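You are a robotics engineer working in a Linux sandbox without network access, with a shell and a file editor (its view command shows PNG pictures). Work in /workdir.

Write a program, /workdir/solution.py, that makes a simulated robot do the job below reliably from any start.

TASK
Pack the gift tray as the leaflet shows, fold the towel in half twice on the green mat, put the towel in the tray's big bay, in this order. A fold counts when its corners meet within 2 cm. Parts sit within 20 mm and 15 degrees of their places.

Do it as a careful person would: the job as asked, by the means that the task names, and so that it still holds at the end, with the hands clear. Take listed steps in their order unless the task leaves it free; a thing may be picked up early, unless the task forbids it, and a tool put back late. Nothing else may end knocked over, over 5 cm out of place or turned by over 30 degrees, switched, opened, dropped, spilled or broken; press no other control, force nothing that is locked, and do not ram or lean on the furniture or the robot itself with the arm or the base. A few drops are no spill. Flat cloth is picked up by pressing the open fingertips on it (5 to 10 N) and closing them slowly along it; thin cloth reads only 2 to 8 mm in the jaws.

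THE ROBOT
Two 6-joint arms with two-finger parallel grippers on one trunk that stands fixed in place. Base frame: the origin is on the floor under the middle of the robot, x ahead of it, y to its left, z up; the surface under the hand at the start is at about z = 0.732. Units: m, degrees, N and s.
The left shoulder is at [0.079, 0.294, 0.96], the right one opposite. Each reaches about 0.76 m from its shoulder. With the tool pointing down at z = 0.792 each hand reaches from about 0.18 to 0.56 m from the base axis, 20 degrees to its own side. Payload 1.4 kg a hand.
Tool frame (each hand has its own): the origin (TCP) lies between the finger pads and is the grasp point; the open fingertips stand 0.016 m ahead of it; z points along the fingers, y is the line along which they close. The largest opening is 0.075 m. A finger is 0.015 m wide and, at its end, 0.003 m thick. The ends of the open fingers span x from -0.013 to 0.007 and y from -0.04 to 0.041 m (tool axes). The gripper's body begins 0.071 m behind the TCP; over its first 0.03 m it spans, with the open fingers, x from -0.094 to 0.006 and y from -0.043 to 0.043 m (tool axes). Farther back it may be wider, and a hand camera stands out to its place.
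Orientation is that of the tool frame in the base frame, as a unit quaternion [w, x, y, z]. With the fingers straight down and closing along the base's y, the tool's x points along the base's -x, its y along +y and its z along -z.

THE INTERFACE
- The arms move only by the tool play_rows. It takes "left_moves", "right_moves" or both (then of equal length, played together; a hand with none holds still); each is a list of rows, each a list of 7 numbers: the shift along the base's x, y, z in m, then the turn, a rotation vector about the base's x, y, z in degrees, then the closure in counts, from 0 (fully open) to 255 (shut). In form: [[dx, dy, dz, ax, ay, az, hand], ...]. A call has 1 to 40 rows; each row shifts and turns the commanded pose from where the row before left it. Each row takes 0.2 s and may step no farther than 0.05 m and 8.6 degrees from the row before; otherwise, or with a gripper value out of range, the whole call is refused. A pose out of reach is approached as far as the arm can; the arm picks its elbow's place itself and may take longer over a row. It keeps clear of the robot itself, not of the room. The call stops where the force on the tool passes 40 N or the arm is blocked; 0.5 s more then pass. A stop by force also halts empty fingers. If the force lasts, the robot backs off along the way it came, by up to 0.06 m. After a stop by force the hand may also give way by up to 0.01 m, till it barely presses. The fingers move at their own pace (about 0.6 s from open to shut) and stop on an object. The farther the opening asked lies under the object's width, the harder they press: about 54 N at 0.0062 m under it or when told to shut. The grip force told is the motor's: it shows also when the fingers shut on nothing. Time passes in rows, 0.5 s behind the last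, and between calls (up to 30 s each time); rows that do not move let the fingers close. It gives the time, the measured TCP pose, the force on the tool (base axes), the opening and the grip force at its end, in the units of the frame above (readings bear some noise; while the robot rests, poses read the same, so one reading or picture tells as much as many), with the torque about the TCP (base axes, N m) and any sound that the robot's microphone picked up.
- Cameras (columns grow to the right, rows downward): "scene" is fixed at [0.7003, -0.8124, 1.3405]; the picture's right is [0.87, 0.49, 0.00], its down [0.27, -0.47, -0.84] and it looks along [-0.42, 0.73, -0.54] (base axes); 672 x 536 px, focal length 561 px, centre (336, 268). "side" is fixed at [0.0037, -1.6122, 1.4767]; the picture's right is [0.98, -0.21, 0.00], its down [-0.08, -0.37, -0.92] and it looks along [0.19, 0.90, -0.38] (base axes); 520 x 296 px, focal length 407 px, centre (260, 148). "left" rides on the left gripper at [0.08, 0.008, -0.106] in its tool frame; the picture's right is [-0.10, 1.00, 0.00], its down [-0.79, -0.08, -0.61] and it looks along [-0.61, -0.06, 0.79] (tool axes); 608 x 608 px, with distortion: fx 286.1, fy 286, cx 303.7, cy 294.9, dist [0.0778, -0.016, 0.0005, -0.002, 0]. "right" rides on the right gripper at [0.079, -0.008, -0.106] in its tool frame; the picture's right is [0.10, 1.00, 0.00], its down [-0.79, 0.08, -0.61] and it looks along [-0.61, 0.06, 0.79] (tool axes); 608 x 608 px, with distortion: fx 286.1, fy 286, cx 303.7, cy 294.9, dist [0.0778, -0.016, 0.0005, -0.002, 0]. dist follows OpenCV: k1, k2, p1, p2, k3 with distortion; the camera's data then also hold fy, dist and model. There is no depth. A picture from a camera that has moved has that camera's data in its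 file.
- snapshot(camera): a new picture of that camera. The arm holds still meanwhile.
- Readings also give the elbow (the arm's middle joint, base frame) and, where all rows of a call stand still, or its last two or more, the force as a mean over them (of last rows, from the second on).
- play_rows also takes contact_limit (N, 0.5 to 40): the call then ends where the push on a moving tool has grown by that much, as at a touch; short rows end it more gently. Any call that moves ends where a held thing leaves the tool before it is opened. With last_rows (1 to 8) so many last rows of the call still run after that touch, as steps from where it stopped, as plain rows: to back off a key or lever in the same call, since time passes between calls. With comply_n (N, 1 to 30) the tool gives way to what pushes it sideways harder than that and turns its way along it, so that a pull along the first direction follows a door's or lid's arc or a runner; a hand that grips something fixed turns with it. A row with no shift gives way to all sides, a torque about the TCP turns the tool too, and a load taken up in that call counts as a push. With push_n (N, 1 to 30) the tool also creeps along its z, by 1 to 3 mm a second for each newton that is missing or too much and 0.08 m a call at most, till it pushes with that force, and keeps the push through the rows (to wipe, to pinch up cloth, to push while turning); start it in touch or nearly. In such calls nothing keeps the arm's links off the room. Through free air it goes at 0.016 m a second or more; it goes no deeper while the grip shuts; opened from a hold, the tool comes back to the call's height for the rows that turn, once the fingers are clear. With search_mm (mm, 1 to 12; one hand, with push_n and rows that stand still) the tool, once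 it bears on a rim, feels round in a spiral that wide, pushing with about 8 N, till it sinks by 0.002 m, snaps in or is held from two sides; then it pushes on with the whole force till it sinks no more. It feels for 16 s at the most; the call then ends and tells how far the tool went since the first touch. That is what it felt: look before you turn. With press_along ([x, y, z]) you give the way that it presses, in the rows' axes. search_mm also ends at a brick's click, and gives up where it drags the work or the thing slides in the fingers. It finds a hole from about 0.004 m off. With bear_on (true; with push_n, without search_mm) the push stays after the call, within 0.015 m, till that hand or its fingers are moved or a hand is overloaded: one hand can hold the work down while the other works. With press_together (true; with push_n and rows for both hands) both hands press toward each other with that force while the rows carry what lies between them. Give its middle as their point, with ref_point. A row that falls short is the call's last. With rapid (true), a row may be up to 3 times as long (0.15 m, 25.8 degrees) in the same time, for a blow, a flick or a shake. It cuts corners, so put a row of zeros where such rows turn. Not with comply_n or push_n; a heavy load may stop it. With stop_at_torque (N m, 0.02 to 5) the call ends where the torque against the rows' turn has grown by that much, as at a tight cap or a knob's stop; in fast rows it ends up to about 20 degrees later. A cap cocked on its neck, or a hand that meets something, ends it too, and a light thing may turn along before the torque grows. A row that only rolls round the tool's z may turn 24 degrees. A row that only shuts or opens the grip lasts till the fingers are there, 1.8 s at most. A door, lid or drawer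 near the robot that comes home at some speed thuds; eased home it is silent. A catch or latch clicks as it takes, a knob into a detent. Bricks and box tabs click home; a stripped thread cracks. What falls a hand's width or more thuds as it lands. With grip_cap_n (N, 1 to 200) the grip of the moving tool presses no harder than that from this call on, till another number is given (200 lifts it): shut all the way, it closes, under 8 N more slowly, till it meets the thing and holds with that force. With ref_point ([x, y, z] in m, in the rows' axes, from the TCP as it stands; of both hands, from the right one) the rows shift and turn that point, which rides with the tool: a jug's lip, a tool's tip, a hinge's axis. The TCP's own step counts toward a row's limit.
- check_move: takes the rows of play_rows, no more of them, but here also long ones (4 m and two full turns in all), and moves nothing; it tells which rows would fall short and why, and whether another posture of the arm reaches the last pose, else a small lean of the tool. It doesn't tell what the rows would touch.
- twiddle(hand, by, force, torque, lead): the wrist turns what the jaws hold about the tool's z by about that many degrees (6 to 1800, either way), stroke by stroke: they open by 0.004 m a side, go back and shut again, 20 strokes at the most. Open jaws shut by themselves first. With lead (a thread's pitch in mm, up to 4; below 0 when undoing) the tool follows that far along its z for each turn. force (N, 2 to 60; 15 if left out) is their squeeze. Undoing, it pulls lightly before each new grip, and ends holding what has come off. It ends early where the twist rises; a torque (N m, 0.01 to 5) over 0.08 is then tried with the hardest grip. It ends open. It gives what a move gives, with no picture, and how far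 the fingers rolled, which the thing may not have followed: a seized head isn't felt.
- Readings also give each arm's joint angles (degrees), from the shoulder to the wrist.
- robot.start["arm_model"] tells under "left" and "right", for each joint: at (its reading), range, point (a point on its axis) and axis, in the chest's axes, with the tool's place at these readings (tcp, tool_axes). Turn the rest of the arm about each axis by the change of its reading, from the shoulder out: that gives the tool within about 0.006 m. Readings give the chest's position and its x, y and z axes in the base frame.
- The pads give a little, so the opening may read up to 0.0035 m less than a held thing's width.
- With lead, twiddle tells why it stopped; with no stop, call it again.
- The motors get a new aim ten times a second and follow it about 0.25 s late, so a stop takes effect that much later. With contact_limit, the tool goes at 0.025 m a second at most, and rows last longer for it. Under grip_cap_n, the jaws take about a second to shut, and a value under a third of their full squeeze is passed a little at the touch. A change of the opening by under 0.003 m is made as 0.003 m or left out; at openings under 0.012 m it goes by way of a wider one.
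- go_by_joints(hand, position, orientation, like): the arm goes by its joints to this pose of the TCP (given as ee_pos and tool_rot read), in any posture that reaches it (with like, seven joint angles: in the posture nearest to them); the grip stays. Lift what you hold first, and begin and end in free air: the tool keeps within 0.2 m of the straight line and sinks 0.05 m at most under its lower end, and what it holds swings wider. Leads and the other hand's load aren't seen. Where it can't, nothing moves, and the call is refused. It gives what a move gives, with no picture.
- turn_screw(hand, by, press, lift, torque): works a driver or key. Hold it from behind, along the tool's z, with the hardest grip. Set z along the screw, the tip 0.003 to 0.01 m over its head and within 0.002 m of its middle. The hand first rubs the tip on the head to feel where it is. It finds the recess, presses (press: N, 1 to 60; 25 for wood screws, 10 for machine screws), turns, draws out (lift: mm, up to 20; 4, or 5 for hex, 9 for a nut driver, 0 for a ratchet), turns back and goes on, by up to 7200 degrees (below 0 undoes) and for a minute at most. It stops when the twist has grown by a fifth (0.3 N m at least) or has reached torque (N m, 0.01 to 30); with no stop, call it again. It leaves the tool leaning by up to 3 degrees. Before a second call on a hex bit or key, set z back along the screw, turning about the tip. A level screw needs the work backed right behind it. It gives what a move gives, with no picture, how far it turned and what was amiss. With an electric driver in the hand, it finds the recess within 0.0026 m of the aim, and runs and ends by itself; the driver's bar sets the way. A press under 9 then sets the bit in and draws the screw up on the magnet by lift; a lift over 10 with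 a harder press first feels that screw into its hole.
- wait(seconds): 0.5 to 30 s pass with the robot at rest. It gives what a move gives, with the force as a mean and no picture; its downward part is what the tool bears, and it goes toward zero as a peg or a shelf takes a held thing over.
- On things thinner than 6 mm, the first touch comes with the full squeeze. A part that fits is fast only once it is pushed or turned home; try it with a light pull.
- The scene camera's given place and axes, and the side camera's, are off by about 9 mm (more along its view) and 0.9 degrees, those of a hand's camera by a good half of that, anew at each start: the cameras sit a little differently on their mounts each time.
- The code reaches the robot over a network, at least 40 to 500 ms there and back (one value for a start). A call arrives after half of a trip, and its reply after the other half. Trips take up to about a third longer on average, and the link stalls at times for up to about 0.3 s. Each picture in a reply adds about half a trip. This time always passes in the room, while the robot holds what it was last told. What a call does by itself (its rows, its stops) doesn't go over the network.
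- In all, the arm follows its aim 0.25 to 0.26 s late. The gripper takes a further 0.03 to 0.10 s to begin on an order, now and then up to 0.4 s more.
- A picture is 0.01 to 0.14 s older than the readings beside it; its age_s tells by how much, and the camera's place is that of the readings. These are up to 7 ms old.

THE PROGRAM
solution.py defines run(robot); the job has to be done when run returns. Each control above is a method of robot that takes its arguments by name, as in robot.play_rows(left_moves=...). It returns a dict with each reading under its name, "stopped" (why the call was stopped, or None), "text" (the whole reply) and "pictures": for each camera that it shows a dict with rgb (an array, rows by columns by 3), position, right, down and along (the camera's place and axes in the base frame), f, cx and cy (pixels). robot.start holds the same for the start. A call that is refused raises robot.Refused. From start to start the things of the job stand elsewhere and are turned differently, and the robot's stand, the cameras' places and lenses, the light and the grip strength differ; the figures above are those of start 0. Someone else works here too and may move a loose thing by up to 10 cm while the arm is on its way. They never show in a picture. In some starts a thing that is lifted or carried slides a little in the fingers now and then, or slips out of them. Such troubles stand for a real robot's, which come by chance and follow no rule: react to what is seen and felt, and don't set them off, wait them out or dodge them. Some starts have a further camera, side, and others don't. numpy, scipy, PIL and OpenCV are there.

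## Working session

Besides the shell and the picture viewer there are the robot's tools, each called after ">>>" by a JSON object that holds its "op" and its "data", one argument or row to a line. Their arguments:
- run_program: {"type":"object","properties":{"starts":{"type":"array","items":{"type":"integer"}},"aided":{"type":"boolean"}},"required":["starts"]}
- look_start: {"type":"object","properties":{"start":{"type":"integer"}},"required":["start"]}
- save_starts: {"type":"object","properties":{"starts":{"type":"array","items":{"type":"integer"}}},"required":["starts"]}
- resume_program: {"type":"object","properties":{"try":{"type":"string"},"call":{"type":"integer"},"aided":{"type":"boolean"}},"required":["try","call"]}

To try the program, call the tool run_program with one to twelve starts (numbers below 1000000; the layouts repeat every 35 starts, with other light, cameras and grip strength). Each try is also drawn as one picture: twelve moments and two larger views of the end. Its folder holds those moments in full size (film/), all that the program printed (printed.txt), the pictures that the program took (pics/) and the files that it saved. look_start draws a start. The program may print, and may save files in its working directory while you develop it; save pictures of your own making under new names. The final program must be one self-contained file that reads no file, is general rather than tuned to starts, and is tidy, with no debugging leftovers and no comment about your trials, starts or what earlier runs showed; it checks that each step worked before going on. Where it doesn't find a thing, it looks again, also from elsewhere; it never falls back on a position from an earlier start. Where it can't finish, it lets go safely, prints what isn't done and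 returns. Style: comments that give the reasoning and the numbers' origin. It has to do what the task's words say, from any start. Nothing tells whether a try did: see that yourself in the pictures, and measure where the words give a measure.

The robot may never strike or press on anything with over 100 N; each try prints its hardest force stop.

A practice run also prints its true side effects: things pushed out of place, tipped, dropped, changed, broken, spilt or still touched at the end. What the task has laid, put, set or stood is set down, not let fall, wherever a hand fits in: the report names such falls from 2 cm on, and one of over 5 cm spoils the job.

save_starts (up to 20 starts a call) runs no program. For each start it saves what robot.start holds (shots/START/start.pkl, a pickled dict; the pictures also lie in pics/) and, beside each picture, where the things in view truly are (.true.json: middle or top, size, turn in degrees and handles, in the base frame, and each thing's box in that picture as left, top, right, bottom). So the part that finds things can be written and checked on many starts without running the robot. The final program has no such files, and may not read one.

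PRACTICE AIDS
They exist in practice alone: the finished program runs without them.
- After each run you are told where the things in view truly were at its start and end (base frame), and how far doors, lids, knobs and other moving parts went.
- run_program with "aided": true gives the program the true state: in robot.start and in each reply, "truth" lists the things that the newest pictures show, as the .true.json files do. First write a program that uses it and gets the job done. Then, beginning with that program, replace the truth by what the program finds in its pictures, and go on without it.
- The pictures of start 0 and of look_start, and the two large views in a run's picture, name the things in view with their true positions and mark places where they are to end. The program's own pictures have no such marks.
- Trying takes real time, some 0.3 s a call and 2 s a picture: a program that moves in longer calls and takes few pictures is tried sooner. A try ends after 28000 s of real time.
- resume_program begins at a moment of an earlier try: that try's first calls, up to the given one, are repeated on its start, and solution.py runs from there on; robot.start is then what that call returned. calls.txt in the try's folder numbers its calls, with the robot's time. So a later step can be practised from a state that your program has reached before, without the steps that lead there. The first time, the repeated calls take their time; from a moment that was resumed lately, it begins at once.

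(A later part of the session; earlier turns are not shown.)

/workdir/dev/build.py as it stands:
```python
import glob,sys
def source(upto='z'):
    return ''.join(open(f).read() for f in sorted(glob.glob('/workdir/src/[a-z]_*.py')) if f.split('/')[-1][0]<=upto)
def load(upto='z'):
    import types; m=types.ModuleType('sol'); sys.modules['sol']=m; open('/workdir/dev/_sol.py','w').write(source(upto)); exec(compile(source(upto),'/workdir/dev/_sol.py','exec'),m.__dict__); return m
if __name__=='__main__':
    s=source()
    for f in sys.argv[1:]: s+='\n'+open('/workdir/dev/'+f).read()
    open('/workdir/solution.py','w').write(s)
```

```bash
cd /workdir/dev; ls; cat aid.py spy.py e12.py e17.py e22.py
```

```text
_sol.py
aid.py
allplan.sh
build.py
cal0.pkl
cal3.pkl
cal6.pkl
carve.py
chk_survey.py
ckpos.py
doe.py
ds.py
e1.py
e10.py
e11.py
e12.py
e13.py
e14.py
e15.py
e16.py
e17.py
e18.py
e19.py
e2.py
e20.py
e21.py
e22.py
e23.py
e3.py
e4.py
e5.py
e6.py
e7.py
e8.py
e9.py
ev.py
fitm.py
geo.py
geo2.py
kin.py
kin_.py
ld.py
lg.py
lib0.py
mk_tw.py
mkdata.py
mot.py
ov.py
p.py
pnp.py
rc.py
rc4.py
rc5.py
res.py
sh.py
sh2.py
sm.py
spy.py
stereo.py
sub.py
t_33.py
t_a.py
t_b.py
t_b2.py
t_b3.py
t_b4.py
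t_b5.py
t_b6.py
t_b7.py
t_b8.py
t_b9.py
t_c1.py
t_c31.py
t_cal.py
t_cal2.py
t_cn.py
t_col.py
t_col2.py
t_cr.py
t_dr.py
t_dry.py
t_dry2.py
t_dry3.py
t_ev.py
t_f1.py
t_f2.py
t_f3.py
t_find.py
t_fit.py
t_g.py
t_h.py
t_h1.py
t_h2.py
t_h3.py
t_h4.py
t_h5.py
t_held.py
t_k1.py
t_k2.py
t_k3.py
t_k4.py
t_k5.py
t_k6.py
t_k7.py
t_k8.py
t_l1.py
t_l2.py
t_lr.py
t_m10.py
t_m4.py
t_m5.py
t_m6.py
t_m7.py
t_m8.py
t_m9.py
t_mv.py
t_n1.py
t_n2.py
t_n3.py
t_p.py
t_pk.py
t_plan.py
t_pull.py
t_pull2.py
t_rb.py
t_rest.py
t_rest2.py
t_s1.py
t_s4.py
t_s5.py
t_show.py
t_show2.py
t_st.py
t_sur.py
t_tc.py
t_top.py
t_tray.py
t_tw.py
t_tw2.py
t_tw3.py
t_tw4.py
t_v.py
t_w.py
t_wb.py
t_x.py
t_x1.py
t_z.py
tl.py
tlog.sh
truthsight.py
tw.py
v1.py
v2.py
variant.txt
def wrap(angle,period=360.0): return (angle+period/2)%period-period/2
# ---- development harness (never part of the final program)
import pickle, time, traceback
np.set_printoptions(linewidth=220,suppress=True,precision=4)
def out(*a):
    with open('out.txt','a') as f: print(*a,file=f)
class Tap:
    """logs calls and keeps pictures"""
    def __init__(s,robot):
        s.robot=robot; s.start=robot.start; s.Refused=robot.Refused; s.log=[]; s.last=robot.start; s.T={}; s.n=0; s.t0=time.time(); s.note(robot.start)
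    def note(s,r):
        T=r.get('truth') or []; T=T['things'] if isinstance(T,dict) else T
        for t in T: s.T[t['name']]=t
        return T
    def play_rows(s,**k):
        t=time.time(); r=s.robot.play_rows(**k); s.last=r; s.n+=1
        hs=[h for h in HANDS if h+'_moves' in k]
        out('#%d t%.1f (%.0f+%.1f)'%(s.n,r['t'],t-s.t0,time.time()-t),len(k[hs[0]+'_moves']),{a:b for a,b in k.items() if 'moves' not in a} or '',*[x for h in hs for x in (h[0],r[h+'_ee_pos'],np.delete(r[h+'_joint angles'],2).round().astype(int),'F',r[h+'_contact_force'],'w',r[h+'_gripper_width'],r[h+'_grasp_force'])],r['stopped'] or '', [l for l in r['text'].split('\n') if 'sound' in l.lower() or 'heard' in l.lower()] or '')
        return r
    def wait(s,**k):
        r=s.robot.wait(**k); s.last=r; s.n+=1; out('!WAIT #%d'%s.n); return r
    def snapshot(s,camera):
        t=time.time(); r=s.robot.snapshot(camera=camera); s.n+=1; T=s.note(r)
        s.log.append(dict(n=s.n,cam=camera,pic=dict(r['pictures'][camera]),truth=T,read={k:v for k,v in s.last.items() if k not in('pictures','truth','text')}))
        out('#%d snap'%s.n,camera,'idx',len(s.log)-1,'(%.1f)'%(time.time()-t))
        return r
    def save(s,**extra):
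        pickle.dump(dict(log=s.log,T=s.T,**extra),open('log.pkl','wb'))
_pic=Arms.picture
def _picture(self,hand):
    v=_pic(self,hand); self.robot.log[-1].update(joints=v.joints,slack=v.slack,opening=v.opening,view=None); return v
Arms.picture=_picture
def gauge(arms,T):
    m=T['green mat']; return arms.calibration.mat@inverse(flat_pose(*m['top'][:2],MAT_Z,wrap(m['yaw']+90,180)))
NAMES=['blue left-foot slide','blue right-foot slide','soap bar','nail brush','bubble bath']
real_run=run
def run(robot):
    tap=Tap(robot); arms=Arms(tap)
    try: arms=experiment(tap,arms) or arms
    except Exception: out(traceback.format_exc()); print(traceback.format_exc().strip().split("\n")[-1])
    tap.save(state=arms.calibration.state,cov=arms.calibration.covariance,gains=arms.gains)
def checkpoint(tap,obj):
    class P(pickle.Pickler):
        def persistent_id(s,o):
            if o is tap: return 'tap'
            if isinstance(o,type) and o.__name__ in globals() and globals()[o.__name__] is o: return 'cls:'+o.__name__
    with open('ck_%d.pkl'%tap.n,'wb') as f: P(f).dump((obj,tap.T))
    out('CHECKPOINT',tap.n)
def restore(tap,run,n):
    class U(pickle.Unpickler):
        def persistent_load(s,p): return tap if p=='tap' else globals()[p[4:]]
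    obj,T=U(open(f'/workdir/runs/{run}/ck_{n}.pkl','rb')).load(); tap.T={**T,**tap.T}; tap.n=n; return obj
# ---- logs what the program believes against the truth (if aided)
def part_truth(tap,arms,part,like=None):
    n=NAMES[['left slide','right slide','soap','brush','bottle'].index(part.name)]; t=tap.T.get(n)
    if t is None or 'green mat' not in tap.T: return None,{}
    F=gauge(arms,tap.T)@flat_pose(*t['centre'][:2],t['foot_top_z'][0],t['yaw']+(90 if 'slide' in n else 0))
    if like is not None:
        F=min((F@flat_pose(0,0,0,u-part.turns[0]) for u in (part.turns if len(part.turns)<4 else range(360))),key=lambda f:gap(f,like)[1])
    return F,t
def show(F): return 'None' if F is None else '(%.0f,%.0f,%.0f|%.0f t%.0f)'%(*F[:3,3]*1e3,yaw_of(F),np.degrees(np.arccos(np.clip(F[2,2],-1,1))))
def perr(sc,part,P):
    if P is None: return 'LOST'
    F,t=part_truth(sc.arms.robot,sc.arms,part,P)
    if F is None: return show(P)
    e=(carry(P,part.middle)-carry(gauge(sc.arms,sc.arms.robot.T),t['centre']))*1e3
    return '%s err %s yaw %.0f truetilt %d'%(show(P),e.round().astype(int),yaw_of(inverse(F)@P),t['tilt'])
def spy(cls,name,after):
    f=getattr(cls,name)
    def g(self,*a,**k):
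        t=time.process_time(); r=f(self,*a,**k); after(self,a,r,time.process_time()-t); return r
    setattr(cls,name,g)
def _mark(sc,part,kind,prior):
    sc.arms.robot.log[-1].update(part=part.name,kind=kind,prior=prior,state=sc.arms.calibration.state.copy())
_last={}
spy(Scene,'match',lambda s,a,r,t:_last.__setitem__(a[0].name,r))
spy(Scene,'look',lambda s,a,r,t:s.arms.robot.log[-1].update(camera=r.camera,tool=r.tool,state=s.arms.calibration.state.copy(),poses={p.name:p.pose for p in s.parts}))
spy(Scene,'recheck',lambda s,a,r,t:(_mark(s,a[0],'rest',a[0].pose),out('RECHECK',a[0].name,r,perr(s,a[0],a[0].pose),'q%.2f s%.2f'%_last[a[0].name][2:],[(p.name,'q%.2f s%.2f'%_last[p.name][2:]) for p in s.parts if p.pose is None] or '')))
spy(Scene,'search',lambda s,a,r,t:out('SEARCHED',a[0].name,perr(s,a[0],a[0].pose),'%.0fs'%t))
spy(Scene,'examine',lambda s,a,r,t:out('EXAMINED',a[0].name,r,a[1].round(3)))
spy(Scene,"inspect",lambda s,a,r,t:out("INSPECTED",a[0].name,perr(s,a[0],a[0].pose),s.is_packed(a[0])))
spy(Scene,"follow_tray",lambda s,a,r,t:out("!TRAY",show(s.arms.calibration.tray)))
spy(Planner,"tug",lambda s,a,r,t:out("TUG",s.part.name,r and (r[0],r[2])))
spy(Scene,'explore',lambda s,a,r,t:[out('FOUND',p.name,perr(s,p,p.pose)) for p in s.parts]+[out('explore %.0fs'%t)])
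def _slid(m,a,r,t):
    P=m.arms.tool(m.hand)@m.held; _mark(m.scene,m.part,'held',P); q=_last[m.part.name]
    out('SLID' if r else 'INHAND',m.part.name,perr(m.scene,m.part,P),'q%.2f s%.2f'%q[2:],'w',m.arms.opening[m.hand])
spy(Move,'has_slid',_slid)
for _n in ('approach','close','carry','lower','deliver'): spy(Move,_n,lambda m,a,r,t,_n=_n:r or out('FAILED',_n,m.part.name))
spy(Part,'lose',lambda p,a,r,t:out('LOSE',p.name,p.hint.round(3)))
def _plan(P,a,pl,t):
    part=P.part
    if not pl: return out('PLAN NONE',part.name)
    g=part.grips[pl.grip]; T=part.pose@g
    out('PLAN',part.name,pl.hand,'c%.1f'%pl.cost,'tilt%d'%np.degrees(np.arcsin(-T[2,0])),'pin',((g[:3,3]+g[:3,:3]@PINCH)*1e3).round(),'hd%d'%np.degrees(np.arctan2(-g[0,1],g[1,1])),'w%d o%d'%(part.width(pl.grip)*1e3,pl.opening*1e3),'goal',show(pl.goal),'%.1fs'%t)
spy(Planner,'next_move',_plan)
def report(tap,sc):
    tap.snapshot('scene')
    for p in sc.parts:
        F,t=part_truth(tap,sc.arms,p)
        if F is not None: F=inverse(sc.arms.calibration.tray)@F; print(p.name,((F[:2,3]-p.place)*1e3).round(),round(yaw_of(F)),end='; ')
def mm(arms,p): return (carry(inverse(arms.calibration.mat),p)*1e3).round(1).tolist()
def tcorners(tap,arms,label='',snap=False):
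    if snap and 'towel' in tap.T: tap.snapshot('scene')
    if 'towel' not in tap.T: return np.zeros((4,3))
    t=tap.T['towel']; G=gauge(arms,tap.T); c=carry(G,np.array(t.get('own_corners') or t['corners']))
    L=carry(inverse(arms.calibration.mat),c)*1e3; d=lambda i,j:(L[i]-L[j])[:2].round().astype(int).tolist()
    out('TOWEL',label,L.round().astype(int).tolist(),'c1-c0',d(1,0),'c2-c3',d(2,3),'c2-c0',d(2,0),'c3-c0',d(3,0))
    return L
def flat_spread(L): return round(max(np.linalg.norm((a-b)[:2]) for a in L for b in L))
def _meas(T,a,r,t):
    f=inverse(T.arms.calibration.mat)@T.frame; out('MEASURED',T.layers,(f[:2,3]*1e3).round(),round(yaw_of(f),1),[mm(T.arms,c)[:2] for c in T.corners.values()]); tcorners(T.arms.robot,T.arms,'m%d'%T.layers)
    T.arms.robot.log[-1].update(towel=(T.layers,T.frame,T.half))
spy(Towel,'measure',_meas)
def _pinch(T,a,r,t):
    out('PINCH' if r else '!PINCH FAILED',T.layers,[T.arms.opening[h] for h in a[2]],r and {h:round(p.inset*1e3,1) for h,p in r.items()},'corners',[mm(T.arms,T.corner(a[0],al))[:2] for al in a[1].values()])
spy(Towel,'pinch',_pinch)
spy(Towel,'left_behind',lambda T,a,r,t:r and out('!LEFT BEHIND'))
def _pose(T,a,r,t,n):
    R=(r[0] if isinstance(r,tuple) else r); out(n,a[0] if isinstance(a[0],str) else '',mm(T.arms,carry(R,(0,0,.016))),'z',R[:3,2].round(2),'y',R[:3,1].round(2),r[1] if isinstance(r,tuple) else '')
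for _n in ('pinch_pose','landing_pose','hanging_pose'): spy(Towel,_n,lambda T,a,r,t,_n=_n:_pose(T,a,r,t,_n))
_look=Scene.look
def _tl(s,h):
    v=_look(s,h)
    if getattr(s,'tw',0) and s.arms.opening[h]<.015: tcorners(s.arms.robot,s.arms,'held'); out('  tip',mm(s.arms,carry(v.tool,(0,0,.016))))
    return v
Scene.look=_tl
_grip=Arms.grip
def _tg(s,hands,opening,rows=1,**o):
    rel=rows==4 and opening>.04 and 'towel' in s.robot.T and getattr(s,'tw',0)
    if rel:
        for h in hands: s.picture(h)
        tcorners(s.robot,s,'landed'); out('  LANDED',{h:mm(s,carry(s.tool(h),(0,0,.016))) for h in hands})
    return _grip(s,hands,opening,rows,**o)
Arms.grip=_tg
def variant(options):
    import os,random; v=random.Random(os.urandom(8)).choice(options); out('VARIANT',v); print('V',v,end=' '); return v
def towel_part(tap,sc):
    arms=sc.arms; sc.tw=arms.tw=1; T=Towel(sc); T.measure(); checkpoint(tap,T)
    T.fold(FAR,{'right':RIGHT,'left':LEFT},range(0,50,5),.055,{'right':.012*RIGHT,'left':.003*RIGHT}); checkpoint(tap,T); L=tcorners(tap,arms); print('F1',(L[1]-L[0])[:2].round(),(L[2]-L[3])[:2].round(),end=' ')
    T.fold(LEFT,{'left':NEAR},[0],.08,{'left':.001*RIGHT}); checkpoint(tap,T); L=tcorners(tap,arms); print('F2',(L[1:]-L[0])[:,:2].round().astype(int).tolist(),flat_spread(L),end=' ')
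    globals()['PEEL']=variant((0.,.05,.09)); T.stow(); sc.look_at(carry(arms.calibration.tray,(0,.09,0)),.28,steep=True); L=tcorners(tap,arms,'stowed'); print('S',(L[1:]-L[0])[:,:2].round().astype(int).tolist(),flat_spread(L))
    for h in HANDS: sc.go(h,PARKED[h])
def experiment(tap,arms):
    sc=Scene(arms); sc.explore(); towel_part(tap,sc)
# towel only, with structured records
import random,os
R=random.Random(os.urandom(8)); REC=[]
def local(arms,F): return inverse(arms.calibration.mat)@F
def rec(kind,T,hands=(),snap=False,**k):
    arms=T.arms; tap=arms.robot
    if snap:
        for h in hands: T.scene.look(h)
    t=tap.T.get('towel'); c=None if t is None else carry(inverse(arms.calibration.mat)@gauge(arms,tap.T),np.array(t.get('own_corners') or t['corners']))
    REC.append(dict(kind=kind,n=tap.n,layers=T.layers,truth=c,frame=local(arms,T.frame),seen={w:carry(inverse(arms.calibration.mat),p) for w,p in T.corners.items()},
        tool={h:local(arms,arms.tool(h)) for h in hands},w={h:arms.opening[h] for h in hands},G={h:arms.squeeze[h] for h in hands},F={h:arms.force[h] for h in hands},J={h:arms.joints[h] for h in hands},mat=arms.calibration.mat,tray=arms.calibration.tray,**k))
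    pickle.dump(dict(rec=REC,V=VAR),open('rec.pkl','wb'))
TW=[]; VAR={}
spy(Towel,'__init__',lambda T,a,r,t:TW.append(T))
spy(Towel,'measure',lambda T,a,r,t:rec('measured',T))
spy(Towel,'pinch',lambda T,a,r,t:rec('pinched',T,list(a[2]),snap=bool(r),ok=r and {h:(p.inset,carry(inverse(T.arms.calibration.mat),max(p.track,key=lambda q:q[0]))) for h,p in r.items()},planned={h:local(T.arms,p) for h,p in a[2].items()}))
spy(Towel,'let_go',lambda T,a,r,t:rec('left',T,list(a[0]),planned={h:local(T.arms,p) for h,p in a[0].items()}))
spy(Towel,'stow',lambda T,a,r,t:rec('stowed',T))
_send=Arms.send
def _s(s,poses,openings,**o):
    hs=list(poses); last=openings[hs[0]][-1]; T=TW and TW[-1].frame is not None and TW[-1]
    shut=T and last==0 and s.opening[hs[0]]>.025; opens=T and last>0 and s.asked_opening[hs[0]]==0
    if shut: rec('pressed',T,hs)
    if opens: rec('landed',T,hs,snap=True)
    r=_send(s,poses,openings,**o)
    if shut: rec('shut',T,hs,stopped=r)
    if opens: rec('opened',T,hs)
    return r
Arms.send=_s
def _f1(T,a,r,t): L=tcorners(T.arms.robot,T.arms); out('F1',(L[1]-L[0])[:2].round(),(L[2]-L[3])[:2].round())
def _f2(T,a,r,t): L=tcorners(T.arms.robot,T.arms); out('F2',(L[1:]-L[0])[:,:2].round().astype(int).tolist(),flat_spread(L))
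def _st(T,a,r,t): L=tcorners(T.arms.robot,T.arms); out('FS',(L[1:]-L[0])[:,:2].round().astype(int).tolist(),flat_spread(L))
spy(Towel,'fold_first',_f1); spy(Towel,'fold_second',_f2); spy(Towel,'stow',_st)
def choose(): pass
def experiment(tap,arms):
    choose(); out('VARIANT',VAR); sc=Scene(arms); sc.explore(); T=Towel(sc); checkpoint(tap,T)
    T.fold_first(); T.fold_second(); T.stow(); withdraw(sc)
# whole job with structured records (after e17.py)
import resource
SC=[]
spy(Scene,'__init__',lambda s,a,r,t:SC.append(s))
def rss(): return resource.getrusage(resource.RUSAGE_SELF).ru_maxrss//1024
spy(Towel,'draw',lambda T,a,r,t:r is a[0] or (out('DRAWN',T.layers,[(mm(T.arms,fingertips(a[0][h]))[:2],mm(T.arms,fingertips(r[h]))[:2]) for h in r]),rec('drawn',T,list(r),snap=True)))
def experiment(tap,arms):
    choose(); out('VARIANT',VAR)
    try: real_run(tap)
    except Exception: out(traceback.format_exc()); print(traceback.format_exc()[-300:])
    out('RSS',rss()); tap.snapshot('scene'); sc=SC[0]; txt=[]
    for p in sc.parts:
        F,t=part_truth(tap,sc.arms,p)
        if F is not None: F=inverse(sc.arms.calibration.tray)@F; txt+=[p.name,((F[:2,3]-p.place)*1e3).round(),round(yaw_of(F))]
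    out('PARTS',*txt); return sc.arms
```

```bash
cd /workdir; cp solution.py plain_047.py; python3 dev/build.py aid.py spy.py e12.py e17.py e22.py; cat dev/t_p.py dev/lg.py | head -80
```

```text
from rc import *
d=pickle.load(open('/workdir/runs/%s/log.pkl'%sys.argv[1],'rb')); byn={e['n']:e for e in d['log']}
sheet([cv2.resize(byn[int(n)]['pic']['rgb'],(600,600)) for n in sys.argv[2:]],3)
from ld import *
import io
def ckpt(run,n=None):
    import glob,sol
    fs=sorted(glob.glob(f'/workdir/runs/{run}/ck_*.pkl'),key=lambda f:int(f.split('_')[-1][:-4])); f=fs[0] if n is None else f'/workdir/runs/{run}/ck_{n}.pkl'
    class U(pickle.Unpickler):
        def persistent_load(s,p): return None if p=='tap' else getattr(sol,p[4:])
    return U(open(f,'rb')).load()[0]
class Log:
    def __init__(s,run):
        s.d=pickle.load(open(f'/workdir/runs/{run}/log.pkl','rb')); s.L=s.d['log']; s.sc=ckpt(run); s.arms=s.sc.arms; s.parts={p.name:p for p in s.sc.parts}
        s.byn={e['n']:k for k,e in enumerate(s.L)}
    def view(s,n):
        e=s.e=s.L[s.byn[n]]
        if 'state' in e: s.arms.calibration.state=e['state'].copy()
        v=s.arms.prepare(View(e['pic'],e['cam'],e['joints'],e['slack'],e['opening']))
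        if 'camera' in e:
            v.camera,v.tool=e['camera'],e['tool']
            for p in s.sc.parts: p.pose=e['poses'][p.name]
        m=s.d['T'].get('green mat'); s.G=s.arms.calibration.mat@inverse(flat_pose(*m['top'][:2],MAT_Z,wrap(m['yaw']+90,180))) if m else None
        return v
    def truth(s,name):
        n=NAMES[list(s.parts).index(name)]; t=next((t for t in s.e['truth'] if t['name']==n),None)
        return None if t is None else s.G@flat_pose(*t['centre'][:2],t['foot_top_z'][0],t['yaw']+(90 if 'slide' in n else 0))
```

>>> {"op": "run_program", "data": {
  "starts": [1068],
  "aided": true
}}

```text
start 1068: the program ran to its end; ended at 488 s after 223 calls; force stops 0; side effects: none; picture: runs/048_start1068/film.png
truly, at the start (base frame, m): blue left-foot slide middle [0.394, 0.346, 0.761], turned 86.0 degrees; blue right-foot slide middle [0.356, 0.216, 0.761], turned -96.0 degrees; soap bar middle [0.546, 0.339, 0.743], turned -1.0 degrees; nail brush middle [0.614, 0.243, 0.743], turned -143.0 degrees; bubble bath middle [0.521, 0.237, 0.766], turned -169.0 degrees; towel middle [0.445, -0.064, 0.735], its own corners [[0.32, -0.267, 0.735], [0.582, -0.251, 0.736], [0.564, 0.131, 0.735], [0.302, 0.115, 0.735]], 100% lying open; green mat top [0.445, -0.065, 0.732], turned -90.0 degrees; tray's big bay top [0.445, -0.4, 0.735], turned -90.0 degrees
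truly, at the end (base frame, m): blue left-foot slide middle [0.417, -0.541, 0.766], turned -92.0 degrees; blue right-foot slide middle [0.385, -0.017, 0.768], turned 171.0 degrees; soap bar middle [0.546, 0.339, 0.743], turned -1.0 degrees; nail brush middle [0.614, 0.243, 0.743], turned -143.0 degrees; bubble bath middle [0.521, 0.237, 0.766], turned -169.0 degrees; towel middle [0.445, -0.063, 0.735], its own corners [[0.32, -0.267, 0.735], [0.581, -0.248, 0.736], [0.564, 0.131, 0.735], [0.302, 0.115, 0.735]], 100% lying open; green mat top [0.445, -0.065, 0.732], turned -90.0 degrees; tray's big bay top [0.445, -0.4, 0.735], turned -90.0 degrees; gift tray middle [0.445, -0.49, 0.748], turned -90.0 degrees
Stopped because the right slide did not get to its place. Not done: packing the right slide, packing the soap, packing the brush, packing the bottle, checking the tray, the first fold, the second fold, putting the towel in the big bay.
```

```bash
cd /workdir; grep -v "^#" runs/048_start1068/out.txt | cut -c1-170; ls runs/048_start1068; cat dev/ld.py; cat dev/t_ev.py | head -40
```

```text
VARIANT {}
EXAMINED brush True [0.612 0.247 0.742]
SEARCHED brush (612,246,730|37 t0) err [-1  0 -1] yaw -0 truetilt 0 3s
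FOUND left slide (392,350,730|176 t0) err [ 0  3 -1] yaw -0 truetilt 0
FOUND right slide (356,219,730|-4 t0) err [ 1  2 -1] yaw 1 truetilt 0
FOUND soap (544,343,730|0 t0) err [0 1 0] yaw 1 truetilt 0
FOUND brush (612,246,730|37 t0) err [-1  0 -1] yaw -0 truetilt 0
FOUND bottle (519,241,730|20 t0) err [-1  1  0] yaw -0 truetilt 0
explore 17s
PLAN left slide left c6.5 tilt18 pin [-26.   0.  14.] hd180 w61 o75 goal (386,-13,736|80 t0) 0.3s
RECHECK left slide True (394,348,730|177 t0) err [ 2  1 -1] yaw 1 truetilt 0 q0.99 s0.58 
RECHECK left slide True (391,348,730|177 t0) err [-1  1 -1] yaw 1 truetilt 0 q0.99 s0.49 
INHAND left slide (388,346,764|177 t1) err [ 0  0 -1] yaw -1 truetilt 2 q0.99 s0.48 w 0.0328
INHAND left slide (390,-11,816|81 t1) err [-1  1  0] yaw -0 truetilt 2 q1.01 s0.43 w 0.0328
RECHECK left slide True (387,-10,736|79 t0) err [-1  6 -1] yaw -1 truetilt 0 q0.80 s0.51 
PLAN left slide right c2.0 tilt18 pin [-36.   0.  14.] hd0 w59 o75 goal (421,-539,735|0 t0) 0.3s
RECHECK left slide True (386,-17,736|80 t0) err [-2 -2 -1] yaw -1 truetilt 0 q1.03 s1.00 
RECHECK left slide True (386,-16,736|77 t0) err [-2 -1 -1] yaw -3 truetilt 0 q1.01 s1.00 
SLID left slide (384,-17,769|77 t10) err [-1  0 11] yaw 1 truetilt 17 q0.85 s0.89 w 0.0317
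INHAND left slide (423,-534,790|1 t0) err [-1  1 10] yaw 0 truetilt 7 q0.73 s0.91 w 0.0317
RECHECK left slide True (428,-538,735|-1 t0) err [ 5  0 -1] yaw 0 truetilt 0 q0.67 s0.96 
INSPECTED left slide (425,-539,735|-1 t0) err [ 2  0 -1] yaw 0 truetilt 0 True
PLAN right slide left c6.7 tilt18 pin [-36.   0.  14.] hd0 w59 o75 goal (447,-63,736|1 t0) 0.2s
RECHECK right slide True (355,218,730|-6 t0) err [ 0  1 -1] yaw -0 truetilt 0 q0.99 s1.00 
RECHECK right slide True (355,218,730|-5 t0) err [-1  1 -1] yaw 0 truetilt 0 q0.97 s1.00 
INHAND right slide (349,221,763|-5 t1) err [-2  1  0] yaw 0 truetilt 1 q0.97 s0.96 w 0.0319
INHAND right slide (450,-61,775|1 t1) err [-2  0 -2] yaw -1 truetilt 1 q0.96 s0.98 w 0.0319
LOSE right slide [ 0.447 -0.061  0.767]
RECHECK right slide False LOST q0.83 s0.95 [('right slide', 'q0.83 s0.95')]
EXAMINED right slide True [ 0.439 -0.078  0.767]
SEARCHED right slide (450,-50,736|174 t0) err [ 2 12 -1] yaw 173 truetilt 0 3s
PLAN right slide left c7.4 tilt24 pin [-26.   0.  14.] hd180 w61 o75 goal (387,-13,736|81 t0) 0.2s
RECHECK right slide True (454,-50,736|177 t0) err [ 7 12 -1] yaw 175 truetilt 0 q0.99 s0.52 
RECHECK right slide True (448,-50,736|175 t0) err [ 1 11 -1] yaw 174 truetilt 0 q1.06 s0.43 
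SLID right slide (428,-33,739|176 t5) err [  1   9 -10] yaw 173 truetilt 13 q1.03 s0.44 w 0.0425
SLID right slide (389,-8,777|82 t1) err [  3   2 -19] yaw 177 truetilt 8 q0.56 s0.41 w 0.0414
INHAND right slide (387,-14,780|80 t0) err [  4   1 -20] yaw 177 truetilt 8 q0.72 s0.47 w 0.0414
LOSE right slide [ 0.387 -0.012  0.767]
RECHECK right slide False LOST q0.85 s0.53 [('right slide', 'q0.85 s0.53')]
EXAMINED right slide True [0.415 0.01  0.767]
SEARCHED right slide (414,-12,736|-172 t0) err [28  2 -1] yaw -74 truetilt 0 3s
PLAN right slide left c7.1 tilt18 pin [-26.   0.  14.] hd180 w61 o75 goal (386,-12,736|80 t0) 0.2s
LOSE right slide [ 0.414 -0.013  0.767]
RECHECK right slide False LOST q0.82 s0.80 [('right slide', 'q0.82 s0.80')]
FAILED approach right slide
EXAMINED right slide True [0.41  0.    0.767]
SEARCHED right slide (411,-10,736|-168 t0) err [25  4 -1] yaw -70 truetilt 0 3s
PLAN right slide left c7.2 tilt18 pin [-26.   0.  14.] hd180 w61 o75 goal (386,-12,736|80 t0) 0.2s
LOSE right slide [ 0.411 -0.011  0.767]
RECHECK right slide False LOST q0.84 s0.91 [('right slide', 'q0.84 s0.91')]
FAILED approach right slide
EXAMINED right slide True [0.409 0.    0.767]
SEARCHED right slide (410,-15,736|-177 t0) err [24 -2 -1] yaw -78 truetilt 0 3s
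PLAN right slide left c7.1 tilt18 pin [-26.   0.  14.] hd180 w61 o75 goal (386,-12,736|81 t0) 0.2s
LOSE right slide [ 0.41  -0.016  0.767]
RECHECK right slide False LOST q0.82 s0.82 [('right slide', 'q0.82 s0.82')]
FAILED approach right slide
EXAMINED right slide True [ 0.409 -0.     0.767]
SEARCHED right slide (411,-16,736|-176 t0) err [25 -2 -1] yaw -78 truetilt 0 3s
PLAN right slide left c7.1 tilt18 pin [-26.   0.  14.] hd180 w61 o75 goal (386,-12,736|81 t0) 0.2s
LOSE right slide [ 0.411 -0.016  0.767]
RECHECK right slide False LOST q0.82 s0.89 [('right slide', 'q0.82 s0.89')]
FAILED approach right slide
EXAMINED right slide True [ 0.409 -0.001  0.767]
SEARCHED right slide (410,-17,736|-175 t0) err [24 -3 -1] yaw -77 truetilt 0 3s
PLAN right slide left c7.1 tilt18 pin [-26.   0.  14.] hd180 w61 o75 goal (386,-12,736|81 t0) 0.2s
LOSE right slide [ 0.41  -0.017  0.767]
RECHECK right slide False LOST q0.82 s0.79 [('right slide', 'q0.82 s0.79')]
FAILED approach right slide
EXAMINED right slide True [ 0.408 -0.001  0.767]
SEARCHED right slide (412,-16,736|-176 t0) err [26 -2 -1] yaw -78 truetilt 0 3s
PLAN right slide left c7.1 tilt18 pin [-26.   0.  14.] hd180 w61 o75 goal (386,-12,736|81 t0) 0.2s
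LOSE right slide [ 0.412 -0.016  0.767]
RECHECK right slide False LOST q0.82 s0.79 [('right slide', 'q0.82 s0.79')]
FAILED approach right slide
EXAMINED right slide True [ 0.409 -0.001  0.767]
SEARCHED right slide (411,-16,736|-176 t0) err [25 -2 -1] yaw -77 truetilt 0 3s
PLAN right slide left c7.1 tilt18 pin [-26.   0.  14.] hd180 w61 o75 goal (386,-12,736|81 t0) 0.2s
LOSE right slide [ 0.412 -0.016  0.767]
RECHECK right slide False LOST q0.81 s0.87 [('right slide', 'q0.81 s0.87')]
FAILED approach right slide
EXAMINED right slide True [ 0.409 -0.001  0.767]
SEARCHED right slide (411,-17,736|-175 t0) err [25 -3 -1] yaw -77 truetilt 0 3s
PLAN right slide left c7.1 tilt18 pin [-26.   0.  14.] hd180 w61 o75 goal (386,-12,736|81 t0) 0.2s
LOSE right slide [ 0.411 -0.017  0.767]
RECHECK right slide False LOST q0.80 s0.89 [('right slide', 'q0.80 s0.89')]
FAILED approach right slide
EXAMINED right slide True [ 0.41  -0.001  0.767]
SEARCHED right slide (412,-15,736|-177 t0) err [26 -2 -1] yaw -79 truetilt 0 3s
PLAN right slide left c7.1 tilt18 pin [-26.   0.  14.] hd180 w61 o75 goal (386,-12,736|81 t0) 0.2s
LOSE right slide [ 0.412 -0.016  0.767]
RECHECK right slide False LOST q0.80 s0.89 [('right slide', 'q0.80 s0.89')]
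FAILED approach right slide
EXAMINED right slide True [ 0.409 -0.001  0.767]
SEARCHED right slide (412,-16,736|-175 t0) err [26 -3 -1] yaw -76 truetilt 0 3s
PLAN right slide left c7.1 tilt18 pin [-26.   0.  14.] hd180 w61 o75 goal (386,-12,736|81 t0) 0.2s
LOSE right slide [ 0.412 -0.017  0.767]
RECHECK right slide False LOST q0.82 s0.78 [('right slide', 'q0.82 s0.78')]
FAILED approach right slide
RSS 409
PARTS left slide [1. 1.] -2 right slide [-31. 611.] -99 soap [ -2. 870.] -1 brush [ 66. 841.] -143 bottle [-27. 888.] -169
calls.txt
film
film.png
log.pkl
out.txt
pics
printed.txt
solution.py
import os; os.environ['OMP_NUM_THREADS']='1'
import build,pickle,time; build.load('y'); from sol import *
np.set_printoptions(linewidth=220,suppress=True,precision=4)
class FakeRobot:
    def __init__(s,start): s.start=start
def load(run):
    d=pickle.load(open(f'/workdir/runs/{run}/log.pkl','rb')); arms=Arms(FakeRobot(d['log'][0]['read']))
    arms.calibration.state=d['state']; arms.calibration.covariance=d['cov']; arms.gains=d['gains']; V=[]
    for e in d['log']:
        if e['cam'] in HANDS: v=arms.prepare(View(e['pic'],e['cam'],e['joints'],e['slack'],e['opening']))
        else: v=View(e['pic']); v.classify(np.ones(3))
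        v.e=e; V.append(v)
    m=d['T'].get('green mat'); G=arms.calibration.mat@inverse(flat_pose(*m['top'][:2],MAT_Z,wrap(m['yaw']+90,180))) if m else None
    return arms,V,d,G
NAMES=['blue left-foot slide','blue right-foot slide','soap bar','nail brush','bubble bath']
def crop(v,c,size,out=300,img=None):
    u=v.project(np.array([c]))[0]; z=((c-v.camera[:3,3])@v.camera[:3,2]); k=out/(size*286/z*(1+.5*np.sum(((u-v.centre)/286)**2)))
    M=np.array([[k,0,out/2-k*u[0]],[0,k,out/2-k*u[1]]]); return cv2.warpAffine(v.rgb if img is None else img,M,(out,out),flags=cv2.INTER_CUBIC),M
def sheet(ims,cols,name='m'):
    ims=list(ims); ims+=[np.zeros_like(ims[0])]*(-len(ims)%cols)
    cv2.imwrite(f'/workdir/pics/{name}.png',np.vstack([np.hstack(ims[i:i+cols]) for i in range(0,len(ims),cols)])[:,:,::-1])
def ck(run,n=None):
    import glob,sol
    f=f'/workdir/runs/{run}/ck_{n}.pkl' if n else sorted(glob.glob(f'/workdir/runs/{run}/ck_*.pkl'),key=lambda f:int(f.split('_')[-1][:-4]))[-1]
    class U(pickle.Unpickler):
        def persistent_load(s,p): return None if p=='tap' else getattr(sol,p[4:])
    return U(open(f,'rb')).load()
from ds import *
import sys
def show(sc,part,F,size=260,extra=None):
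    lab=sum((k+1)*m.astype(np.uint8) for k,m in enumerate(sc.masks(part,F))); ims=[]
    E=np.max(sc.evidence,axis=0); im=np.dstack([128-100*E,128+100*E,128+0*E]).astype(np.uint8); im[~sc.clear]=30
    im=cv2.resize(im,(size,size),interpolation=cv2.INTER_AREA)
    for G,col in((F,(0,0,255)),(extra,(255,255,255))):
      if G is not None:
        for m in sc.masks(part,G):
            for c in cv2.findContours(cv2.resize(m.astype(np.uint8),(size,size),interpolation=cv2.INTER_LINEAR),cv2.RETR_LIST,cv2.CHAIN_APPROX_NONE)[0]: cv2.polylines(im,[c],True,col,1)
    return np.ascontiguousarray(im.transpose(1,0,2))
if __name__=='__main__':
    ims=[]
    for a in sys.argv[1:]:
        run,idx=a.split(':'); D=Run(run)
        for k in map(int,idx.split(',')):
            v=D.view(k); D.truth(k); p=D.parts[v.r['part']]; sc=facing_screen(v,p,p.pose,D.scene.backdrop(p)); im=show(sc,p,p.pose)
            cv2.putText(im,'%d %.2f'%(k,sc.score(p,p.pose)/sc.areas(p,p.pose)[0]),(3,14),0,.5,(255,255,0),1); ims.append(im)
    sheet(ims,6)
```

```bash
cd /workdir; cat dev/ds.py dev/mkdata.py dev/build.py | cut -c1-260; sed -n 1,140p src/b_calib.py | head -150; ls runs | sed 's/_start.*//' | uniq -c | tail -22 | tr '\n' ' '; du -sh runs; df -h . | tail -1
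```

```text
from ld import *
import glob
RUNS=sorted(f.split('/')[-1][:-4] for f in glob.glob('/workdir/data/*.pkl'))
class Run:
    def __init__(s,run):
        s.name=run; d=pickle.load(open(f'/workdir/data/{run}.pkl','rb')); s.R=d['R']; s.arms=Arms(FakeRobot(d['read'])); s.arms.gains=d['gains']; s.arms.calibration.covariance=d['cov']
        s.scene=Scene(s.arms); s.scene.surroundings=d['sur']; s.parts={p.name:p for p in s.scene.parts}
    def survey(s):
        V=[s.view(k) for k in range(15)]; s.scene.stripes=find_stripes(V,s.arms.calibration); return V
    def view(s,k):
        r=s.R[k]; s.arms.calibration.state=r['state'].copy(); v=s.arms.prepare(View(r['pic'],r['hand'],r['joints'],r['slack'],r['opening'])); v.camera,v.tool,v.r=r['camera'],r['tool'],r; return v
    def truth(s,k):
        for n,(F,_,_) in s.R[k]['P'].items(): s.parts[n].pose=F
def err(part,F,T):
    """error of F against truth T: base-frame shift of the middle (mm), yaw, tilt"""
    if len(part.turns)>1: T=min((T@flat_pose(0,0,0,u) for u in ((0,180) if len(part.turns)==2 else range(0,360,2))),key=lambda f:gap(f,F)[1])
    return np.r_[(carry(F,part.middle)-carry(T,part.middle))*1e3,yaw_of(inverse(T)@F) if len(part.turns)<3 else 0,np.degrees(np.arccos(np.clip(F[2,2],-1,1)))]
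from ld import *
import sys
PN=['left slide','right slide','soap','brush','bottle']
for run in sys.argv[1:]:
    d=pickle.load(open(f'/workdir/runs/{run}/log.pkl','rb')); arms=Arms(FakeRobot(d['log'][0]['read'])); L=d['log']
    mk=lambda e: arms.prepare(View(e['pic'],e['cam'],e['joints'],e['slack'],e['opening']))
    ns=sum(map(len,SURVEY.values())); V=[mk(e) for e in L[:ns]]; ok=calibrate(arms,V); c=arms.calibration; R=[]; sur=find_surroundings(V,c); T={}
    for e in L[:ns]: T.update({t['name']:t for t in e['truth']})
    m=T['green mat']
    for i,e in enumerate(L):
        if e['cam'] not in HANDS: continue
        if i<ns: v=V[i]
        else: v=mk(e); c.loosen_tray(1.0,.2); c.refine([v],(3,2,1,1))
        G=c.mat@inverse(flat_pose(*m['top'][:2],MAT_Z,wrap(m['yaw']+90,180))); T.update({t['name']:t for t in e['truth']})
        P={p:(G@flat_pose(*T[n]['centre'][:2],T[n]['foot_top_z'][0],T[n]['yaw']+(90 if 'slide' in n else 0)),T[n]['tilt'],T[n]['centre'][2]) for p,n in zip(PN,NAMES) if n in T}
        R.append(dict(i=i,pic=e['pic'],hand=e['cam'],joints=e['joints'],slack=e['slack'],opening=e['opening'],camera=v.camera,tool=v.tool,state=c.state.copy(),P=P,part=e.get('part'),kind=e.get('kind'),prior=e.get('prior'),G=G,towel=T.get('towel')))
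    pickle.dump(dict(R=R,gains=arms.gains,sur=sur,read=L[0]['read'],cov=c.covariance),open(f'/workdir/data/{run}.pkl','wb')); print(run,ok,len(R),flush=True)
import glob,sys
def source(upto='z'):
    return ''.join(open(f).read() for f in sorted(glob.glob('/workdir/src/[a-z]_*.py')) if f.split('/')[-1][0]<=upto)
def load(upto='z'):
    import types; m=types.ModuleType('sol'); sys.modules['sol']=m; open('/workdir/dev/_sol.py','w').write(source(upto)); exec(compile(source(upto),'/workdir/dev/_sol.py','exec'),m.__dict__); return m
if __name__=='__main__':
    s=source()
    for f in sys.argv[1:]: s+='\n'+open('/workdir/dev/'+f).read()
    open('/workdir/solution.py','w').write(s)


# ---------------------------------------------------------------------------------------------
# Pictures
# ---------------------------------------------------------------------------------------------

def sample(image, pixels):
    """Bilinear values of an image at a two-dimensional array of pixel positions."""
    pixels = pixels.astype(np.float32)
    return cv2.remap(image, pixels[..., 0], pixels[..., 1], cv2.INTER_LINEAR,
                     borderMode=cv2.BORDER_CONSTANT)


def disc(radius):
    return cv2.getStructuringElement(cv2.MORPH_ELLIPSE, (2 * radius + 1, 2 * radius + 1))


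def grown(mask, radius):
    return cv2.dilate(mask.astype(np.uint8), disc(radius)) > 0


def opened(mask, radius):
    return cv2.morphologyEx(mask.astype(np.uint8), cv2.MORPH_OPEN, disc(radius)) > 0


def fill_hull(image, pixels, value):
    hull = cv2.convexHull(np.round(np.clip(pixels, -3e4, 3e4) * 16).astype(np.int32))
    cv2.fillConvexPoly(image, hull, value, cv2.LINE_8, 4)


def outline_points(colours, inside, outside, least_area):
    """Points, to a fraction of a pixel, where a region of one kind borders on another."""
    inside = opened(inside, 1).astype(np.uint8)
    height, width = inside.shape
    steps = np.arange(-4, 4.01, 0.5)
    found = [np.zeros((0, 2))]
    for contour in cv2.findContours(inside, cv2.RETR_LIST, cv2.CHAIN_APPROX_NONE)[0]:
        if cv2.contourArea(contour) < least_area:
            continue
        points = contour[:, 0].astype(float)
        along = unit(np.roll(points, -5, 0) - np.roll(points, 5, 0))
        points, normals = points[::3], np.c_[-along[::3, 1], along[::3, 0]]
        keep = (points.min(1) > 7) & (points[:, 0] < width - 8) & (points[:, 1] < height - 8)
        beside = np.round(points + 5 * normals).astype(int)
        keep[keep] = outside[beside[keep, 1], beside[keep, 0]]
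        points, normals = points[keep], normals[keep]
        if not len(points):
            continue
        # The edge lies where the share of the inner colour along the normal adds up to.
        values = sample(colours, points[:, None] + normals[:, None] * steps[:, None])
        outer = values[:, -2:].mean(1)
        step = values[:, :2].mean(1) - outer
        share = np.einsum("nkc,nc->nk", values - outer[:, None], step)
        share = np.clip(share / ((step ** 2).sum(1)[:, None] + 1e-6), 0, 1)
        found.append(points + normals * (share.sum(1) * 0.5 - 4.25)[:, None])
    return np.vstack(found)


class View:
    """One picture with its lens and its place; for a hand camera also the arm's state."""

    def __init__(self, picture, hand=None, joints=None, slack=None, opening=None):
        self.rgb = picture["rgb"]
        self.height, self.width = self.rgb.shape[:2]
        self.focus = np.array([picture["f"], picture.get("fy", picture["f"])], float)
        self.centre = np.array([picture["cx"], picture["cy"]], float)
        self.distortion = np.array(picture.get("dist", np.zeros(5)), float)
        u, _, v = np.linalg.svd(np.array([picture[k] for k in ("right", "down", "along")]).T)
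        self.camera = pose(picture["position"], u @ v)
        self.hand, self.joints, self.slack, self.opening = hand, joints, slack, opening
        self.tool = None
        self.clear = np.ones((self.height, self.width), bool)    # not hidden by the own hand

    def classify(self, gains):
        """Sort the pixels by colour shares, which shade and exposure leave alone."""
        smooth = cv2.GaussianBlur(self.rgb.astype(np.float32), (0, 0), 1.0)
        colours, burnt = smooth * gains.astype(np.float32) + 4, smooth > 245     # 4 calms the dark pixels
        self.colours = np.where(burnt, colours.max(2, keepdims=True), colours)      # white stays white
        self.brightness = self.colours.sum(2)
        self.shares = self.colours / self.brightness[..., None]
        self.steps = np.hypot(*np.gradient(np.log(self.brightness)))      # per pixel
        r, g, b = np.moveaxis(self.shares, 2, 0)
        self.green = (g - r > 0.04) & (g - b > 0.02)
        wood = (g - b > 0.075) & (r - g > 0.035) & (g - b < 0.14 + 0.6 * (r - g))
        # With its red burnt out, wood turns cream, and then cannot be told from the soap. Specks of
        # cream, up to 12 pixels wide, may be the tips of the brush's bristles.
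        cream = grown(self.rgb[..., 0] > 240, 1) & (g - b > 0.025) & (g - b < 0.16) & ~wood
        self.wood, self.cream = wood | cream, opened(cream, 6)
        self.table = (r - g > 0.05) & (g - b < 0.045)
        self.blue = (b - r > 0.07) & (b > g)

    def pixels_of(self, local):
        """Pixels of points in the camera's frame; those behind it land far outside."""
        x, y = np.moveaxis(local[..., :2] / np.maximum(local[..., 2:], 1e-4), -1, 0)
        k1, k2, p1, p2, k3 = self.distortion
        r2 = np.minimum(x * x + y * y, 2.6)      # the lens model ends at the picture's corners
        radial = 1 + r2 * (k1 + r2 * (k2 + r2 * k3))
        xc, yc = np.clip(x, -1.6, 1.6), np.clip(y, -1.6, 1.6)
        bent = np.stack([x * radial + 2 * p1 * xc * yc + p2 * (r2 + 2 * xc * xc),
                         y * radial + p1 * (r2 + 2 * yc * yc) + 2 * p2 * xc * yc], -1)
        return bent * self.focus + self.centre

    def project(self, points):
        return self.pixels_of((np.asarray(points, float) - self.camera[:3, 3]) @ self.camera[:3, :3])

    def shows(self, point):
        """How large things look at this point (1/m); 0 if it is out of sight."""
        column, row = np.round(self.project(point)).astype(int)
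        inside = 20 < column < self.width - 20 and 20 < row < self.height - 20
        return 1 / np.linalg.norm(point - self.camera[:3, 3]) if inside and self.clear[row, column] else 0.0

    def rays(self, pixels):
        """Directions through pixels, in the camera's frame, scaled to a depth of 1."""
        pixels = np.asarray(pixels, float).reshape(-1, 2)
        rays = np.c_[(pixels - self.centre) / self.focus, np.ones(len(pixels))]
        for _ in range(6):
            rays[:, :2] += (pixels - self.pixels_of(rays)) / self.focus / 1.1
        return rays

    def mask_hand(self, mount):
        """Mark what the fingers and the gripper's body hide."""
        hidden = np.zeros((self.height, self.width), np.uint8)
        to_camera = inverse(mount)
        for side in (-1, 1):
            finger = self.pixels_of(carry(to_camera, finger_points(self.opening, side)))
            for first in range(0, len(finger) - 1, 3):
                fill_hull(hidden, finger[first:first + 4].reshape(-1, 2), 1)
        # Everything below the fingers' bases in the picture is the gripper, or of no use.
        edge = [(FINGER_NEAR_X, y, -0.053) for y in np.linspace(-0.11, 0.11, 12)]
        below = np.vstack([self.pixels_of(carry(to_camera, edge)),
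                           [(2 * self.width, 2 * self.height), (-self.width, 2 * self.height)]])
        cv2.fillPoly(hidden, [np.round(below).astype(np.int32)], 1)
        self.clear = ~grown(hidden, 3)

    def fixture_edges(self):
        """Rays along the outlines of the mat and of the tray."""
        table = self.table & self.clear
        mat = outline_points(self.colours, self.green & self.clear, table, 300)
        tray = outline_points(self.colours, self.wood & self.clear,
                              table | (self.green & self.clear), 3000)
      8 026      10 027       1 028       1 029      12 030       9 031      10 032       8 034      10 035      10 036      10 037      10 038      10 039      10 040      10 041       8 042       8 043       8 044      10 045      10 046       8 047       1 048 29G	runs
/dev/vda        252G   33G   50G  40% /
```

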